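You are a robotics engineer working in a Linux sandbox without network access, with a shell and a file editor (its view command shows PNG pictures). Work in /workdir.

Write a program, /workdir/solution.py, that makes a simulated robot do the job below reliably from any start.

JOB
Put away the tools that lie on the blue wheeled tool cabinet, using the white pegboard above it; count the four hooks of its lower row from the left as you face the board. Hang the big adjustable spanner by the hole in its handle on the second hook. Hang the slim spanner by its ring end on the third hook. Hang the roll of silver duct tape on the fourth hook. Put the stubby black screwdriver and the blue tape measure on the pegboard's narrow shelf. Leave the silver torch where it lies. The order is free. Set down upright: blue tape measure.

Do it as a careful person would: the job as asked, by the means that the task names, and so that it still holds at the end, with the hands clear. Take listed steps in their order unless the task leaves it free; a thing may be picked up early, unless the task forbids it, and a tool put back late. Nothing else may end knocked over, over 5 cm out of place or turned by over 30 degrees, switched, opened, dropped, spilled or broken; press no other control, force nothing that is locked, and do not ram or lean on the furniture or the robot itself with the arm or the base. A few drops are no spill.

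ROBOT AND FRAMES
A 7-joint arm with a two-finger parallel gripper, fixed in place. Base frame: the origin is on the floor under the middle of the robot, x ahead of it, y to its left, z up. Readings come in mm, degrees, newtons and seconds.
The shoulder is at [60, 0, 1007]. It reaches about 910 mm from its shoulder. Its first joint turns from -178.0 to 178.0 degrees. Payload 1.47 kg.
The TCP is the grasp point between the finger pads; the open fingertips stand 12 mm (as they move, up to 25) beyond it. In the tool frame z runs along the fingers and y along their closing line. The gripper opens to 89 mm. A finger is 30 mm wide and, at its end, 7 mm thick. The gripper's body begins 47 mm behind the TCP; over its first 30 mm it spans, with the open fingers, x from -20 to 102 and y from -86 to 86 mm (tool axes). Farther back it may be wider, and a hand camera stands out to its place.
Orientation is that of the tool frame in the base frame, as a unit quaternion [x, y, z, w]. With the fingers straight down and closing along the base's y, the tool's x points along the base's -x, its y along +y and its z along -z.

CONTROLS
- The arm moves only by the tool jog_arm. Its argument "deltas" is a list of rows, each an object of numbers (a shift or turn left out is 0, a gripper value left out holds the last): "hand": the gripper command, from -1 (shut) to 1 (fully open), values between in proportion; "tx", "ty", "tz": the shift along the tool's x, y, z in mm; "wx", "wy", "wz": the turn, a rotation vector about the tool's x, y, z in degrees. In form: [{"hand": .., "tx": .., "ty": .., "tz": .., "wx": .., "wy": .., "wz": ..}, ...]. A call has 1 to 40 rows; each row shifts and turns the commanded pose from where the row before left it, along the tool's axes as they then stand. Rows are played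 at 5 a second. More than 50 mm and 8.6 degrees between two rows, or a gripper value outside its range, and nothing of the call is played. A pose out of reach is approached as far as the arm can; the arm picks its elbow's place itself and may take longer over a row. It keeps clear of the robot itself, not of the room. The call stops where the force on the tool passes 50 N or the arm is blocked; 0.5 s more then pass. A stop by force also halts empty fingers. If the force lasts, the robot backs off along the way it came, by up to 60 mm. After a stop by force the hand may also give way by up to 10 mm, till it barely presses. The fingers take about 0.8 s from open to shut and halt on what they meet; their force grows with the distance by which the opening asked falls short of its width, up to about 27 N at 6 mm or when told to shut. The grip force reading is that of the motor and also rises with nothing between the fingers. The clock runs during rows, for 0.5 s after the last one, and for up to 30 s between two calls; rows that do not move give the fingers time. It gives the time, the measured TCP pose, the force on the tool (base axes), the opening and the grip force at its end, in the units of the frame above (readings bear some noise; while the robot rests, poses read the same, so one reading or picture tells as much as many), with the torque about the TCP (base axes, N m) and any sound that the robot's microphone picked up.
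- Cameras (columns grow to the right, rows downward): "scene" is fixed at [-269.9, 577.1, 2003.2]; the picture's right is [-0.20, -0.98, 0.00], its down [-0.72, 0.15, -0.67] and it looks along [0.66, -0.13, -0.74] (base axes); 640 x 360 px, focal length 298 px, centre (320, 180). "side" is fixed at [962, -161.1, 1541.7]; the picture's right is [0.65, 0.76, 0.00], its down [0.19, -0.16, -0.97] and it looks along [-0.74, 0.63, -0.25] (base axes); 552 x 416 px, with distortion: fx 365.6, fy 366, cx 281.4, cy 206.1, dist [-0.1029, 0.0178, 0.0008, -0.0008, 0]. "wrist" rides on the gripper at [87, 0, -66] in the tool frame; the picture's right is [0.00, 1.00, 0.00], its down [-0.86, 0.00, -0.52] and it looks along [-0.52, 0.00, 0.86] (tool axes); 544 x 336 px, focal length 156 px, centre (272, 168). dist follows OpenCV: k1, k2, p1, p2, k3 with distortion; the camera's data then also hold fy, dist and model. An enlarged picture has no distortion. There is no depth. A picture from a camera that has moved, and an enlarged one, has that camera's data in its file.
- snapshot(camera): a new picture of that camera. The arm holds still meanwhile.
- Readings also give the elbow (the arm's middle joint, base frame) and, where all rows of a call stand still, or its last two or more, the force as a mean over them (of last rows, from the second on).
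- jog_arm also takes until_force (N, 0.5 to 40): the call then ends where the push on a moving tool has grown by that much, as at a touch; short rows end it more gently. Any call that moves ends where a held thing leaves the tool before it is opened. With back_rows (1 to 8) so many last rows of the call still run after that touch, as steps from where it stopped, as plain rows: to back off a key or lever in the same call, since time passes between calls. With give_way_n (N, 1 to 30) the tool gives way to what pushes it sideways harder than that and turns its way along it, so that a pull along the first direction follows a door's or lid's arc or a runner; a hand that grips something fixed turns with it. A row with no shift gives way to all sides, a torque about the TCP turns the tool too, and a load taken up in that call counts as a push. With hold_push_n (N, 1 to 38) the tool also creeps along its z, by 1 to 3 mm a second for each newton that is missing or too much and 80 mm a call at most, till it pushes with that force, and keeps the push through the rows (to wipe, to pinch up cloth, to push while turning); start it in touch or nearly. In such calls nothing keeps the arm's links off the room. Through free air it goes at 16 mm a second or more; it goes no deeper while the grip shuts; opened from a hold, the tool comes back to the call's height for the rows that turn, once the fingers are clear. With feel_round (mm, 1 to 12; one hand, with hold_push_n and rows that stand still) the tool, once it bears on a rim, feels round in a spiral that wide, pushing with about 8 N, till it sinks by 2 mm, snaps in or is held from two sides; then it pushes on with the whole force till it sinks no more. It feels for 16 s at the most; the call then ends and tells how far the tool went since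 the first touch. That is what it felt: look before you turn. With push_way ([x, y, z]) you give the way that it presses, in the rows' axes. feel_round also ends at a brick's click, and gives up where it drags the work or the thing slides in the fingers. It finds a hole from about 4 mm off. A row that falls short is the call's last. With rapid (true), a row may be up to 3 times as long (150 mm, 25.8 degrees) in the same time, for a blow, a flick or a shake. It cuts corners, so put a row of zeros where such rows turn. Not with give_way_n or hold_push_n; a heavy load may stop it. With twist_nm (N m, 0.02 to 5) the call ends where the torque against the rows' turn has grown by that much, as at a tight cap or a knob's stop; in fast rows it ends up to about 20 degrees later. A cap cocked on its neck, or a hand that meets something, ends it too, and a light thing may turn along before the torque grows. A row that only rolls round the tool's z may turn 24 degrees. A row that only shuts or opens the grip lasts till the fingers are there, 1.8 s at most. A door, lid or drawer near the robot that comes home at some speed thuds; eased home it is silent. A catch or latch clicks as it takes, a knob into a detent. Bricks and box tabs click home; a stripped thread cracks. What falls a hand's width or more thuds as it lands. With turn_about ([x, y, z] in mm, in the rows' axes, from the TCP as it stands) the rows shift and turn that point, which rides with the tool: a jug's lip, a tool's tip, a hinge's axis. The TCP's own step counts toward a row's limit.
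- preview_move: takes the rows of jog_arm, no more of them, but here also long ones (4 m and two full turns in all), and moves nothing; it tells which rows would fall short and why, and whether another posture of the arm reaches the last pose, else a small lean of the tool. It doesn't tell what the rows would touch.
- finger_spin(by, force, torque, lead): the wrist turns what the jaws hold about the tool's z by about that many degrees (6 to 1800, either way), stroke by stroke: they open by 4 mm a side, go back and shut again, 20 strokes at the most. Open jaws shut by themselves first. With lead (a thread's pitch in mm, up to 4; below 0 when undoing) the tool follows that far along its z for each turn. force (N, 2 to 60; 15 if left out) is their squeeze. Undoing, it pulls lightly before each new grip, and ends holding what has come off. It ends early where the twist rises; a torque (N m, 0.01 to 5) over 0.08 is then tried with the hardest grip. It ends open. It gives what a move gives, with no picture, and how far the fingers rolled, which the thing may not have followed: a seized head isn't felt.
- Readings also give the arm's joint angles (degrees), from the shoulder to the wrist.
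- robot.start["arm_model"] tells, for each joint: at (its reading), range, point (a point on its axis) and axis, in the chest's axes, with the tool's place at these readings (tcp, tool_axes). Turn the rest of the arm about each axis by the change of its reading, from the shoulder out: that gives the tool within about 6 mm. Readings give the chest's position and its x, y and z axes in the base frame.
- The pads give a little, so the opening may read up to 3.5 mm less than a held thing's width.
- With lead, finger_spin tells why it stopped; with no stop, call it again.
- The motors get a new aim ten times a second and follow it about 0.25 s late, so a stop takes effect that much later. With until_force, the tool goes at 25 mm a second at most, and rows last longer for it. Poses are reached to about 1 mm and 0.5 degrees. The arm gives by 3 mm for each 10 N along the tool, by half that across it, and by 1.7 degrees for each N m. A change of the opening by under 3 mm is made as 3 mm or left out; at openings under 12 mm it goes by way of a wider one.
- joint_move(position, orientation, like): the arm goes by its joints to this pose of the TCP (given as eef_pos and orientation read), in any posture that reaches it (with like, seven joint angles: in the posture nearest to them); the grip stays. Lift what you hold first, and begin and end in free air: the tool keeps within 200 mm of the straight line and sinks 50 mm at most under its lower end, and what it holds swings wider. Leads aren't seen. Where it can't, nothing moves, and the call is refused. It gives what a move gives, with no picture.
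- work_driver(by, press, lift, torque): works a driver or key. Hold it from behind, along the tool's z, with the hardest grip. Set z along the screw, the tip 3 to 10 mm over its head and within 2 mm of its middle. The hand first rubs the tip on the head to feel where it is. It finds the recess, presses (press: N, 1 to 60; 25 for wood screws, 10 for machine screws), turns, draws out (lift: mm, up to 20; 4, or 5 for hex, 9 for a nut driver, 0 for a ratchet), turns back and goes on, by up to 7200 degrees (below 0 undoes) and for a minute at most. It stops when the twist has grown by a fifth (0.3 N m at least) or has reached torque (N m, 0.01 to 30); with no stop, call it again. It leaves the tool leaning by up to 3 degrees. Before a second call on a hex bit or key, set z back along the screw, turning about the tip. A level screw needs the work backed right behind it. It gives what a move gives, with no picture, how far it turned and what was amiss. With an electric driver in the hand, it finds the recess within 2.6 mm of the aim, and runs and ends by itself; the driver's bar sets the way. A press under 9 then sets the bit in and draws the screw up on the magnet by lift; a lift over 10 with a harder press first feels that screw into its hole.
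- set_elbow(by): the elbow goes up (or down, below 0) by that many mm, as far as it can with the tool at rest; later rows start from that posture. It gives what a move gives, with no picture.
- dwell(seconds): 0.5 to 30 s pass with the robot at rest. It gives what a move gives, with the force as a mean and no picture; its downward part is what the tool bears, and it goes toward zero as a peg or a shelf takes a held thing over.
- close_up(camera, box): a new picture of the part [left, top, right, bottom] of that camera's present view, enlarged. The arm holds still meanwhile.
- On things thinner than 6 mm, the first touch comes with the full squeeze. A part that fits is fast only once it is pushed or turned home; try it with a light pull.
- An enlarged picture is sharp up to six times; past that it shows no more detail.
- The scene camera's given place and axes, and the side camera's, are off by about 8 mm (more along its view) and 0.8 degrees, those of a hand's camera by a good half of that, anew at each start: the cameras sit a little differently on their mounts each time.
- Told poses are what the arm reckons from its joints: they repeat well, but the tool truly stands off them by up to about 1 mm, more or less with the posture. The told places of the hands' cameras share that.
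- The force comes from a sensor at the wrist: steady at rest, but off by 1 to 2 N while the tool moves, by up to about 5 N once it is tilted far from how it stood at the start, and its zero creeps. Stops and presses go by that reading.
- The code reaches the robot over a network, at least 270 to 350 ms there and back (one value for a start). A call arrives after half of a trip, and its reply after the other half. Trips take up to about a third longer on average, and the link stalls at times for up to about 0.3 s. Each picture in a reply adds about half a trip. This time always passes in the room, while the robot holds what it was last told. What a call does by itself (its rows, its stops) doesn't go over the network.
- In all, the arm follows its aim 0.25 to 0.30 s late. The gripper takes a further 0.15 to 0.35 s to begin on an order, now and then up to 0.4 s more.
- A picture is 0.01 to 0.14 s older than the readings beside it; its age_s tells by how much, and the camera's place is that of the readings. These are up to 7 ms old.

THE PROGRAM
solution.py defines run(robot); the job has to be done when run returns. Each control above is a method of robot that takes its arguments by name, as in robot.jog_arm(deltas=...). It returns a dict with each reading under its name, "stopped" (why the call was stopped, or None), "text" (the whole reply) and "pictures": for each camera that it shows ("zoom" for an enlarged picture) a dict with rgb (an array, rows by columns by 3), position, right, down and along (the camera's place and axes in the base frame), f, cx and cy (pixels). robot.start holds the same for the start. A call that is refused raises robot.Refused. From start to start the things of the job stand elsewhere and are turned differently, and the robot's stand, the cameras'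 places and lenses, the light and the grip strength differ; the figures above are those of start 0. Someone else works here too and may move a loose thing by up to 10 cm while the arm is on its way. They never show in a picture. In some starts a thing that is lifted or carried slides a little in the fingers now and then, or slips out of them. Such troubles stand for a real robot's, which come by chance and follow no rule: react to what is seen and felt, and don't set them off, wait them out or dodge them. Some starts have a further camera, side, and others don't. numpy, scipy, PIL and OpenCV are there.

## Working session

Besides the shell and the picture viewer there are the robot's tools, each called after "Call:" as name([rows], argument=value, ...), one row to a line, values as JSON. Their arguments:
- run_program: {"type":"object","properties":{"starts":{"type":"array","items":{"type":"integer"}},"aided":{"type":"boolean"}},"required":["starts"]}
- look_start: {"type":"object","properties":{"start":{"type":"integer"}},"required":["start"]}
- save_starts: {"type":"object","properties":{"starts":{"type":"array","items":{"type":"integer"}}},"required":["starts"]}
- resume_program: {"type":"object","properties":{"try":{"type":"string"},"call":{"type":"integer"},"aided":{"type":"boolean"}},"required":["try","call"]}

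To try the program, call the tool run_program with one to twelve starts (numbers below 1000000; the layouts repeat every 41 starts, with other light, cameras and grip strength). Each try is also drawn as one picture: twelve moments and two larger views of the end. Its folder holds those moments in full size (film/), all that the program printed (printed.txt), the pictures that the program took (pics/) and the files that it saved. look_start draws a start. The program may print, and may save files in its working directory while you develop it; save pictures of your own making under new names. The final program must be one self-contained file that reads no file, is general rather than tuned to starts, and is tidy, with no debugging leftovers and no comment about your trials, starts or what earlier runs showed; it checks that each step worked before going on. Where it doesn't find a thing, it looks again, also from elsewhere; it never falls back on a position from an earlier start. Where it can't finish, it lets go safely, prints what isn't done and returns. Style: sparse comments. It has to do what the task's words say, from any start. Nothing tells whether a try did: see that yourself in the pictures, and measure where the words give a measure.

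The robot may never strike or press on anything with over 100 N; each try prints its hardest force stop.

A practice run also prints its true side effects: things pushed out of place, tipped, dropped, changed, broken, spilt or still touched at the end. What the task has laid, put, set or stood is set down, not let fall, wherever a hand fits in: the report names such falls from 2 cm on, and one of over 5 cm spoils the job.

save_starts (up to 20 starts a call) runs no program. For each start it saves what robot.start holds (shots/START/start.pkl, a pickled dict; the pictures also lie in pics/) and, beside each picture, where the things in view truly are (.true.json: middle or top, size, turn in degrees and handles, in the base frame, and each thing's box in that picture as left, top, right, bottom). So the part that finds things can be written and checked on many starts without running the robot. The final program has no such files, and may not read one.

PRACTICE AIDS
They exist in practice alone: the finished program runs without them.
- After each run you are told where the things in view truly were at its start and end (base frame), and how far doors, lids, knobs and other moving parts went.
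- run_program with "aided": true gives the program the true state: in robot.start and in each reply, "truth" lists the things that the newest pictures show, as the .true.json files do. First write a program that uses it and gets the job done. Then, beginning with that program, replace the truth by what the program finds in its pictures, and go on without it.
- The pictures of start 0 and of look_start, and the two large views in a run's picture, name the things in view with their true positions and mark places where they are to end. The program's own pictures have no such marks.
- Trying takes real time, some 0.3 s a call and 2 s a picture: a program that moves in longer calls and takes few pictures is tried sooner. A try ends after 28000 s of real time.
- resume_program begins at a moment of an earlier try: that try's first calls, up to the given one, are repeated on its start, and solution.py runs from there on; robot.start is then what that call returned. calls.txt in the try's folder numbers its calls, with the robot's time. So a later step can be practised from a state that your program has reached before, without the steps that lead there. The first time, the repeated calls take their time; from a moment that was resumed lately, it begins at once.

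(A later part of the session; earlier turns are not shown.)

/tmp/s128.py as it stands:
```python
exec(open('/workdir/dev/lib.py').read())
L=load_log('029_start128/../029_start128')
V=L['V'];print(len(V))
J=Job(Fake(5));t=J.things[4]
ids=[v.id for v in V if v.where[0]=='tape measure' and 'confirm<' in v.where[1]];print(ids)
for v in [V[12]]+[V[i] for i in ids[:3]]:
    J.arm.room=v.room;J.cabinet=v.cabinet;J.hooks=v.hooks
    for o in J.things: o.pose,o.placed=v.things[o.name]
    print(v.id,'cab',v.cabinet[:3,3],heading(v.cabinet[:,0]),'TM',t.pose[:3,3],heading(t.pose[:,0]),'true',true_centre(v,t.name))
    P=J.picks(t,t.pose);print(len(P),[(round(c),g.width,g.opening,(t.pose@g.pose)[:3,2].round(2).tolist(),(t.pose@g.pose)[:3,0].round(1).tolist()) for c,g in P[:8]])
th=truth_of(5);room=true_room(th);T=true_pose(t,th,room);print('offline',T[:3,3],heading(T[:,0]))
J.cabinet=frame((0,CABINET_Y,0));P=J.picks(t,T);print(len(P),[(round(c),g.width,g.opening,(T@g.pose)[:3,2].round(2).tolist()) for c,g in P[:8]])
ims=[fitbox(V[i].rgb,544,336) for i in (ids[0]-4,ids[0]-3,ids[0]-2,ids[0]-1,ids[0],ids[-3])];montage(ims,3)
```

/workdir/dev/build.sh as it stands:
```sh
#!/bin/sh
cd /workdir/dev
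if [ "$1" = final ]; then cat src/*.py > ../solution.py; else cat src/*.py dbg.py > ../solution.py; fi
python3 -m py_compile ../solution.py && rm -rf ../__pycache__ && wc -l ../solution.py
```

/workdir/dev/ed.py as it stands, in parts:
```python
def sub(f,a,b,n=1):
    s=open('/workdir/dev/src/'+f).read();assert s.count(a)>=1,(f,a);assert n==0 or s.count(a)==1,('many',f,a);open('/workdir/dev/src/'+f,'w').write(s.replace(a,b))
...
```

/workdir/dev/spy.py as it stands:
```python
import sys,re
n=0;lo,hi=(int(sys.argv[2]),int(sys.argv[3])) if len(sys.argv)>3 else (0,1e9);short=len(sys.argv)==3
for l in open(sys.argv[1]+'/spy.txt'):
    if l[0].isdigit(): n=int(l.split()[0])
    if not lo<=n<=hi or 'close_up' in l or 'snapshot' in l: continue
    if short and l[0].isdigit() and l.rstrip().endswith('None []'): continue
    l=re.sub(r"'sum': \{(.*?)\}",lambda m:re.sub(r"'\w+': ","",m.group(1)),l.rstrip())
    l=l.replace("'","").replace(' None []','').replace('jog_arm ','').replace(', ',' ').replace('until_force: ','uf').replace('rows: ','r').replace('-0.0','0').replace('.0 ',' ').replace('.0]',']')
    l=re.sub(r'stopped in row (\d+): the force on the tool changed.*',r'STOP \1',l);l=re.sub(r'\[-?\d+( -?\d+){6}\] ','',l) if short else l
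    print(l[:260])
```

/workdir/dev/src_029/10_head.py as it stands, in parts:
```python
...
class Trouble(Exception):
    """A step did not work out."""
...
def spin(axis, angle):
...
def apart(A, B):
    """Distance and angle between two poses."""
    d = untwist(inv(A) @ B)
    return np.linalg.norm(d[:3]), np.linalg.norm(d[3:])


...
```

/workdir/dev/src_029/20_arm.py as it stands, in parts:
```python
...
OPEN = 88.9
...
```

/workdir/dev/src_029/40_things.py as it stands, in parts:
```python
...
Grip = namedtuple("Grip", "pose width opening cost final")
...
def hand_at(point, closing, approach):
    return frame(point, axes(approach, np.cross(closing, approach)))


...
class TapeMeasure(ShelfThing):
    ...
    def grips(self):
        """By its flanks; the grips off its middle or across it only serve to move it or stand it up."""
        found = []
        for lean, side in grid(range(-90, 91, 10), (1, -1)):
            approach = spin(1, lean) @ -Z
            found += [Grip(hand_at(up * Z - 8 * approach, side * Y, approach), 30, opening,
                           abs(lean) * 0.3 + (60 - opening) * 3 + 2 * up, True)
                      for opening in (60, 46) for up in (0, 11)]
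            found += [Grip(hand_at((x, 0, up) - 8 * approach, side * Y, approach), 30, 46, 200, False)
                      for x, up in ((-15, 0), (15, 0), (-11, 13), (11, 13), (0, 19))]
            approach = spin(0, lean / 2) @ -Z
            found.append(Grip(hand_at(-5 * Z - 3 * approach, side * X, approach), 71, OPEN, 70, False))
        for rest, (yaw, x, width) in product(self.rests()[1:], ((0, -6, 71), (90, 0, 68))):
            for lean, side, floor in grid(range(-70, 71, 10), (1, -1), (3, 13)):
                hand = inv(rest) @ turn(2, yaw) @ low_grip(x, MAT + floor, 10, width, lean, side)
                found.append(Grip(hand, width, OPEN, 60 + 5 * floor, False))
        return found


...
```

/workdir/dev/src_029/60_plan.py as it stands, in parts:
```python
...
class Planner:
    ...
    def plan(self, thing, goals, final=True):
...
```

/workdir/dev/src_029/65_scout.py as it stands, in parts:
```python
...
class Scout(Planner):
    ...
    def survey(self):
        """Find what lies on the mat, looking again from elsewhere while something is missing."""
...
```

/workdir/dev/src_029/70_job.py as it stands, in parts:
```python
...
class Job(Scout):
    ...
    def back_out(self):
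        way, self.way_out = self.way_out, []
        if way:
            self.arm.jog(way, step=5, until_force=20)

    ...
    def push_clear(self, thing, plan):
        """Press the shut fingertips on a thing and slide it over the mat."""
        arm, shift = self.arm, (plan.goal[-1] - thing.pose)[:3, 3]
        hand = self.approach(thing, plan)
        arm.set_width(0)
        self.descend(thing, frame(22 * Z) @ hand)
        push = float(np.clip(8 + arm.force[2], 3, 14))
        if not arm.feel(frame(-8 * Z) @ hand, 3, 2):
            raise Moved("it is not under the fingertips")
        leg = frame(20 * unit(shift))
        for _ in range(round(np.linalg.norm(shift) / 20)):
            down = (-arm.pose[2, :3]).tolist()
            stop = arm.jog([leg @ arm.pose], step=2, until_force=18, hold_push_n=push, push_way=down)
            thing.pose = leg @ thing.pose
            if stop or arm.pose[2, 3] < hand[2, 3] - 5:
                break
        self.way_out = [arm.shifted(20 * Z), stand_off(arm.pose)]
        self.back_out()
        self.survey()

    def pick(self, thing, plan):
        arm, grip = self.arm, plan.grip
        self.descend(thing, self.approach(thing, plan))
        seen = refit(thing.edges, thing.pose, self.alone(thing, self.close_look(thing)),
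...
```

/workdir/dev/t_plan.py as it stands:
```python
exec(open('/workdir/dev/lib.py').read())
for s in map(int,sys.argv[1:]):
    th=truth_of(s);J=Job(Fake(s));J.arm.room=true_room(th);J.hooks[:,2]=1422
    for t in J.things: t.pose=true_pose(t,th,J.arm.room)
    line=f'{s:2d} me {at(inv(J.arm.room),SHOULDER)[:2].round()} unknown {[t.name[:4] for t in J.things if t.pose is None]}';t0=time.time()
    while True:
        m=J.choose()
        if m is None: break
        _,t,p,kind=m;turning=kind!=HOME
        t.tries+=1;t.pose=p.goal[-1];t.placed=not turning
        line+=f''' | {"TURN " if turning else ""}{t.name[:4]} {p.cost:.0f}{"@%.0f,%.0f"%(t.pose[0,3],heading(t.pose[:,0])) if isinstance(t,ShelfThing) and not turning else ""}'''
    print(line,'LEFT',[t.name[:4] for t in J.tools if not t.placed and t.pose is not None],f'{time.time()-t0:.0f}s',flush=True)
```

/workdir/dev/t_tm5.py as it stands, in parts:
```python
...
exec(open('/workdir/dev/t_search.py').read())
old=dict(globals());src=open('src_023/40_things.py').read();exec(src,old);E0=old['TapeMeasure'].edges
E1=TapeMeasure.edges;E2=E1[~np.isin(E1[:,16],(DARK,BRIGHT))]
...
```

View /workdir/view/m.png

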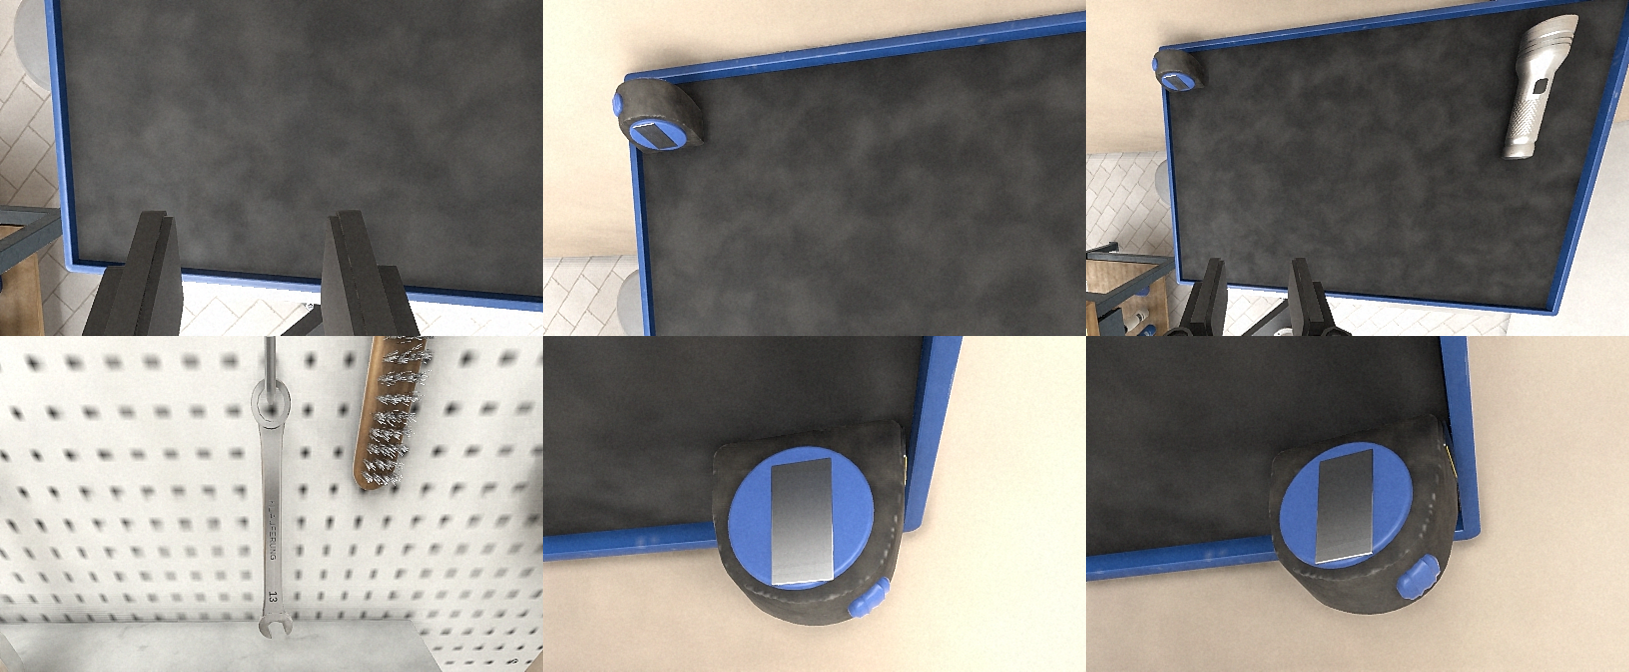

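```bash
cd /workdir/dev; python3 - <<'EOF'
exec(open('ed.py').read())
sub('40_things.py','''            approach = spin(0, lean / 2) @ -Z
            found.append(Grip(hand_at(-5 * Z - 3 * approach, side * X, approach), 71, OPEN, 70, False))
''','''            approach = spin(0, lean * 0.6) @ -Z
            found += [Grip(hand_at(up * Z - 3 * approach, side * X, approach), 71, OPEN, 80 + 2 * up, False)
                      for up in (-5, 2, 8)]
''')
sub('70_job.py','''        arm, shift = self.arm, (plan.goal[-1] - thing.pose)[:3, 3]
''','''        arm, start, shift = self.arm, thing.pose, (plan.goal[-1] - thing.pose)[:3, 3]
''')
sub('70_job.py','''        self.back_out()
        self.survey()

    def pick''','''        self.back_out()
        self.survey()
        if thing.pose is not None and max(apart(start, thing.pose)) < 10:
            raise Trouble("it did not slide")

    def pick''')
EOF
python3 /tmp/s128.py | cut -c1-400; cat t_stuck.py; sed -i 's/{"TURN " if turning else ""}/{kind.upper()+" " if turning else ""}/' t_plan.py; python3 t_plan.py 5
```

```text
199
[79, 87, 94, 102, 109, 117, 124, 132, 139, 147, 154, 162, 169, 177, 184, 188]
12 cab [  -0.5  -208.89    0.  ] 0.044464295239780786 TM [-292.08  -34.65  993.5 ] -177.28946068444088 true [-292.3   -36.21  993.  ]
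8 [(123, 71, 88.9, [-0.04, 0.81, -0.59], [-0.0, 0.6, 0.8]), (147, 71, 88.9, [-0.04, 0.81, -0.59], [-0.0, 0.6, 0.8]), (149, 71, 88.9, [-0.04, 0.74, -0.67], [-0.0, 0.7, 0.7]), (174, 71, 88.9, [-0.04, 0.74, -0.67], [-0.0, 0.7, 0.7]), (187, 71, 88.9, [-0.03, 0.59, -0.81], [0.0, -0.8, -0.6]), (205, 71, 88.9, [-0.03, 0.59, -0.81], [0.0, -0.8, -0.6]), (261, 71, 88.9, [-0.03, 0.67, -0.74], [0.0, -0.7, -0.
79 cab [  -0.56 -208.28    0.  ] -0.00213132147852731 TM [-292.63  -34.15  993.5 ] -176.56505380333653 true [-292.3   -36.21  993.  ]
9 [(122, 71, 88.9, [-0.04, 0.67, -0.74], [0.0, -0.7, -0.7]), (122, 71, 88.9, [-0.04, 0.74, -0.67], [0.0, -0.7, -0.7]), (123, 71, 88.9, [-0.05, 0.81, -0.59], [-0.0, 0.6, 0.8]), (137, 71, 88.9, [-0.04, 0.59, -0.81], [0.0, -0.8, -0.6]), (140, 71, 88.9, [-0.04, 0.67, -0.74], [0.0, -0.7, -0.7]), (146, 71, 88.9, [-0.05, 0.81, -0.59], [-0.0, 0.6, 0.8]), (155, 71, 88.9, [-0.04, 0.74, -0.67], [-0.0, 0.7, 0
87 cab [  -0.52 -208.73    0.  ] 0.1574402161938776 TM [-292.52  -33.64  993.5 ] -177.13014491315727 true [-293.01  -35.5   993.  ]
9 [(122, 71, 88.9, [-0.03, 0.67, -0.74], [0.0, -0.7, -0.7]), (122, 71, 88.9, [-0.04, 0.74, -0.67], [0.0, -0.7, -0.7]), (123, 71, 88.9, [-0.04, 0.81, -0.59], [-0.0, 0.6, 0.8]), (137, 71, 88.9, [-0.03, 0.59, -0.81], [0.0, -0.8, -0.6]), (141, 71, 88.9, [-0.03, 0.67, -0.74], [0.0, -0.7, -0.7]), (147, 71, 88.9, [-0.04, 0.81, -0.59], [-0.0, 0.6, 0.8]), (154, 71, 88.9, [-0.04, 0.74, -0.67], [-0.0, 0.7, 0
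94 cab [  -0.52 -208.74    0.  ] 0.13477510398389692 TM [-294.94  -33.76  993.5 ] -177.56368066518237 true [-295.13  -34.8   993.  ]
9 [(121, 71, 88.9, [-0.03, 0.67, -0.74], [0.0, -0.7, -0.7]), (121, 71, 88.9, [-0.03, 0.74, -0.67], [0.0, -0.7, -0.7]), (122, 71, 88.9, [-0.03, 0.81, -0.59], [-0.0, 0.6, 0.8]), (133, 71, 88.9, [-0.02, 0.59, -0.81], [0.0, -0.8, -0.6]), (136, 71, 88.9, [-0.03, 0.67, -0.74], [0.0, -0.7, -0.7]), (138, 71, 88.9, [-0.03, 0.74, -0.67], [-0.0, 0.7, 0.7]), (140, 71, 88.9, [-0.03, 0.81, -0.59], [-0.0, 0.6, 0
offline [-291.33  -34.56  993.5 ] -177.0
9 [(122, 71, 88.9, [-0.04, 0.67, -0.74]), (122, 71, 88.9, [-0.04, 0.74, -0.67]), (123, 71, 88.9, [-0.04, 0.81, -0.59]), (138, 71, 88.9, [-0.03, 0.59, -0.81]), (141, 71, 88.9, [-0.04, 0.67, -0.74]), (147, 71, 88.9, [-0.04, 0.81, -0.59]), (155, 71, 88.9, [-0.03, 0.59, -0.81]), (156, 71, 88.9, [-0.04, 0.74, -0.67])]
exec(open('/workdir/dev/lib.py').read())
import re
run=sys.argv[1];lo,hi=int(sys.argv[2]),int(sys.argv[3])
for l in open(f'/workdir/runs/{run}/spy.txt'):
    if not l[0].isdigit() or not lo<=int(l.split()[0])<=hi or '->' not in l: continue
    m=re.search(r'-> \S+ (\[.*?\]) (\[.*?\])',l);q=np.array(eval(m.group(2)),float)
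    b=arm_balls(q);g=gaps(b,MAST);hb=carried(links(q)[4],hand_balls(62))
    print(l.split()[0],l.split()[1][:14],l.split()[2],m.group(1),q.astype(int),'elbow',links(q)[1][:3,3].round(),'mast',g.min().round(),g.argmin(),'col',gaps(b[12:],COLUMN).min().round(),gaps(hb,COLUMN).min().round(),'BODY' if 'body' in l else '')
 5 me [ -92. -733.] unknown ['torc'] | scre 267@-225,-32 | TURN tape 253 | tape 190@-35,-90 | duct 189 | adju 95 | TURN slim 145 | slim 130 LEFT [] 28s
```

```bash
cd /workdir/dev; grep -n "!!" ../runs/029_start128/spy.txt | tail -3; python3 spy.py ../runs/029_start128 520 540 | cut -c1-190; echo; grep -B12 -A3 "hand met something" ../runs/029_start130/spy.txt | cut -c1-100 | head -30
```

```text
286:!! slim spanner: it slipped out of the fingers
709:!! tape measure: it met something on the way to its place
752:!! All five tools are put away.
# fit 183 tape measure refit<pick<put_away view 189 score 0.37 sight 0.46 [-0.1 0.3 0 0 0 -0.1]
# fit 184 tape measure refit<pick<put_away view 189 score 0.35 sight 0.47 [1.7 0.1 0 0 0 -0.4]
521 set_width<pick {r1 -1.0} -> 1321.2 [-0.3 -243.5 999.2] [53 48 -111 143 99 35 -69] F [0.5 -0.5 0] w 32.0
522 pick<put_away {r10 30.8 -0.2 -90.9 0 0 0.0} -> 1324.1 [-8.3 -292.3 1080.8] [64 58 -131 146 79 47 -55] F [0.4 -0.6 -3.1] w 32.0
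523 travel<present {r12 212.8 65.5 -35.1 0 1.8 0.9} -> 1328.4 [83.1 -205.2 1269.5] [38 34 -127 104 60 56 -43] F [0.4 -0.4 -3.1] w 32.0
524 travel<present {r5 75.3 -55.7 9.4 7.6 -2.1 -7.7} -> 1330.5 [34.3 -144.4 1322] [23 21 -105 81 49 62 -37] F [0.1 -0.4 -3.4] w 32.0
# fit 185 tape measure refit<check_hold<present view 190 score 0.15 sight 0.91 [0 0.2 0.2 -0.4 0.1 0]
# fit 186 tape measure refit<check_hold<present view 190 score 0.31 sight 0.66 [9.9 -0.3 0.9 0.5 -2.8 -0.4]
# fit 187 tape measure refit<check_hold<present view 190 score 0.30 sight 0.98 [4.3 -0.3 -4.1 0.1 -17.2 -0.3]
# fit 188 tape measure refit<check_hold<present view 190 score 0.34 sight 0.98 [1.2 1.2 -8.8 -1.2 -16.2 0.5]
# fit 189 tape measure refit<check_hold<present view 190 score 0.33 sight 0.98 [-2.9 -0.1 -11.4 0.7 -2.1 0.1]
526 feel<carry_in {uf5 r8 41.1 1 84.1 -0.1 0.4 0.3} -> 1335.2 [33.8 -119.1 1316] [12 20 -92 77 48 60 -35] F [-0.2 -0.5 -3.1] w 32 STOP 3
!! tape measure: it met something on the way to its place
527 back_out<deliver {uf20 r6 -11.8 0.3 -23.1 -0.1 -0.1 0.1} -> 1337.2 [34.4 -145.3 1321.5] [25 20 -105 82 47 61 -36] F [0.6 -0.4 -3.1] w 32.0
528 travel<present {r2 1.6 -34.4 1 -0.1 0.2 0.3} -> 1338.7 [0 -144.2 1321.9] [31 23 -110 84 48 60 -34] F [0.8 -0.6 -3.1] w 32.0
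# fit 190 tape measure refit<check_hold<present view 191 score 0.10 sight 0.91 [-0.2 -0.3 -0.1 0 0 0.1]
# fit 191 tape measure refit<check_hold<present view 191 score 0.30 sight 0.98 [-8.5 -0.1 -5.6 0.1 2.1 -0.2]
# fit 192 tape measure refit<check_hold<present view 191 score 0.30 sight 0.98 [-3.3 0.3 -6.7 -0.5 -5.4 -0.2]
# fit 193 tape measure refit<check_hold<present view 191 score 0.35 sight 0.98 [-0.1 0.8 -5.2 0 -10.7 0.3]
# fit 194 tape measure refit<check_hold<present view 191 score 0.50 sight 0.98 [5 -0.4 -10.1 0.6 -17.6 -0.4]
530 travel<present {r4 24.6 0.9 -28.5 0.9 17.7 0.4} -> 1343.4 [1.3 -152 1359.5] [47 26 -124 96 66 44 -48] F [0.4 -0.6 -3.2] w 32.0
# fit 195 tape measure refit<check_hold<present view 192 score 0.45 sight 0.98 [0.2 0.2 -0.1 0.1 0 0.1]
# fit 196 tape measure refit<check_hold<present view 192 score 0.56 sight 0.92 [5.9 0.6 -9.6 0.6 -11.5 0]
# fit 197 tape measure refit<check_hold<present view 192 score 0.58 sight 0.92 [5 0.4 -1.6 0.2 -10.6 0.1]
# fit 198 tape measure refit<check_hold<present view 192 score 0.57 sight 0.92 [4.1 0.8 5.3 0.6 -10.8 0.1]
# fit 199 tape measure refit<check_hold<present view 192 score 0.42 sight 0.99 [0.8 -0.9 8.7 0 -3.6 -0.5]
532 feel<carry_in {uf5 r8 12.9 0.7 91.6 0 0 -0.1} -> 1350.1 [0.9 -62.8 1336.1] [13 22 -85 82 63 36 -44] F [0.2 -0.5 -3] w 32.0
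533 feel<carry_in {uf4 r6 -19.9 0.3 8.5 0 -0.2 0.1} -> 1352.6 [1.3 -63.1 1318.1] [15 21 -84 86 63 34 -46] F [-0.1 -0.7 -0.6] w 32 STOP 6
534 feel<lower {uf3 r27 -24.1 0.3 9.8 0 0 0} -> 1354.3 [1 -63.1 1317.9] [16 20 -84 86 64 33 -47] F [0.4 -1 0] w 32 STOP 4
535 seat<shelve {r1 2.8 0 -1.1 0 0 0} -> 1355.4 [0.2 -62.6 1320.4] [15 21 -84 85 63 34 -45] F [0.3 -0.6 -3.1] w 32.0
536 feel<seat {uf3 r14 5.4 0.1 12.9 0 0 0} -> 1359 [-0.2 -48.6 1320.9] [8 24 -80 81 64 36 -45] F [0.2 -0.6 -3.4] w 32.0
537 feel<lower {uf3 r40 -36 0.3 15 0 0 0} -> 1361.2 [0.8 -49.4 1318.1] [9 23 -80 82 65 35 -46] F [0.4 -0.3 -0.4] w 32 STOP 6
538 set_width<let_go {r1 0.0} -> 1362.6 [0.8 -49.4 1318.2] [9 23 -80 82 65 35 -46] F [0.4 -0.5 -0.5] w 44.4
539 back_out<let_go {uf20 r14 0 0 -70 0 0 0.0} -> 1366.5 [1.6 -114.1 1345.8] [40 19 -110 92 59 37 -44] F [0.7 -0.8 0.1] w 44.4
# fit 200 tape measure is_in_place<put_away view 193 score 0.72 sight 0.99 [5.8 1.1 0.1 0.8 -1.4 -0.7]

90 close_up {'camera': 'wrist', 'box': [169, 110, 375, 237]}
# fit 49 tape measure is_in_place<put_away view 29 score 0.67 sight 0.98 [2.4, -0.2, -1.4, 0.3, -0.4
# move duct tape 122 home grip z [0.0, 0.0, -1.0] w 22 48 goal [368.0, -56.0, 1387.0] 13s
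91 set_width<approach jog_arm {'rows': 1, 'sum': {'hand': 0.1}} -> 261.7 [-162.9, -98.9, 1311.6] [55
92 travel<approach jog_arm {'rows': 12, 'sum': {'tx': -150.9, 'ty': 26.2, 'tz': 104.9, 'wx': -19.1, 
93 travel<approach jog_arm {'rows': 4, 'sum': {'tx': 16.9, 'ty': 54.0, 'tz': 26.3, 'wx': -14.1, 'wy'
94 close_up {'camera': 'wrist', 'box': [95, 78, 345, 232]}
# fit 50 duct tape on_mat<sight<confirm view 30 score 0.77 sight 0.90 [0.5, -0.8, 0.0, 0.0, 0.0, 0.2
95 snapshot {'camera': 'wrist'}
# fit 51 adjustable spanner on_mat<sight<confirm_neighbours view 31 score 0.86 sight 0.85 [-0.8, 0.0
# fit 52 slim spanner on_mat<sight<confirm_neighbours view 31 score 0.83 sight 0.99 [0.5, 0.3, 0.0, 
96 feel<descend jog_arm {'until_force': 6, 'rows': 8, 'sum': {'tx': -0.7, 'ty': -0.4, 'tz': 75.4, 'w
!! duct tape: the hand met something on its way down
97 back_out<recover jog_arm {'until_force': 20, 'rows': 10, 'sum': {'tx': 0.2, 'ty': 0.7, 'tz': -48.
98 travel<reach jog_arm {'rows': 7, 'sum': {'tx': -70.8, 'ty': 7.2, 'tz': -205.7, 'wx': 8.4, 'wy': 2
99 close_up {'camera': 'wrist', 'box': [189, 119, 361, 225]}
```

```bash
cd /workdir/dev; ./build.sh; (timeout 575 python3 t_plan.py $(seq 0 2 39) > /tmp/plan_a.txt 2>&1 &); timeout 570 python3 t_plan.py $(seq 1 2 39) > /tmp/plan_b.txt 2>&1; sleep 5; cat /tmp/plan_a.txt /tmp/plan_b.txt | wc -l; cat /tmp/plan_a.txt /tmp/plan_b.txt | grep -E "SLIDE|LEFT \['|Error" | cut -c1-260
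```

```text
1957 ../solution.py
33
```

```bash
cd /workdir/dev; cat /tmp/plan_a.txt /tmp/plan_b.txt | awk '{print $1}' | sort -n | tr '\n' ' '; echo; cat /tmp/plan_a.txt /tmp/plan_b.txt | grep -cE "SLIDE|LEFT \['|Error"; pgrep -fc t_plan; diff -r src src_029
```

```text
0 1 2 3 4 5 6 7 8 9 10 11 12 13 14 15 16 17 18 19 20 21 22 23 24 25 26 27 28 29 30 31 32 33 34 35 36 37 38 39 
0
0
diff -r src/40_things.py src_029/40_things.py
231,233c231,232
<             approach = spin(0, lean * 0.6) @ -Z
<             found += [Grip(hand_at(up * Z - 3 * approach, side * X, approach), 71, OPEN, 80 + 2 * up, False)
<                       for up in (-5, 2, 8)]
---
>             approach = spin(0, lean / 2) @ -Z
>             found.append(Grip(hand_at(-5 * Z - 3 * approach, side * X, approach), 71, OPEN, 70, False))
diff -r src/70_job.py src_029/70_job.py
48c48
<         arm, start, shift = self.arm, thing.pose, (plan.goal[-1] - thing.pose)[:3, 3]
---
>         arm, shift = self.arm, (plan.goal[-1] - thing.pose)[:3, 3]
65,66d64
<         if thing.pose is not None and max(apart(start, thing.pose)) < 10:
<             raise Trouble("it did not slide")
```

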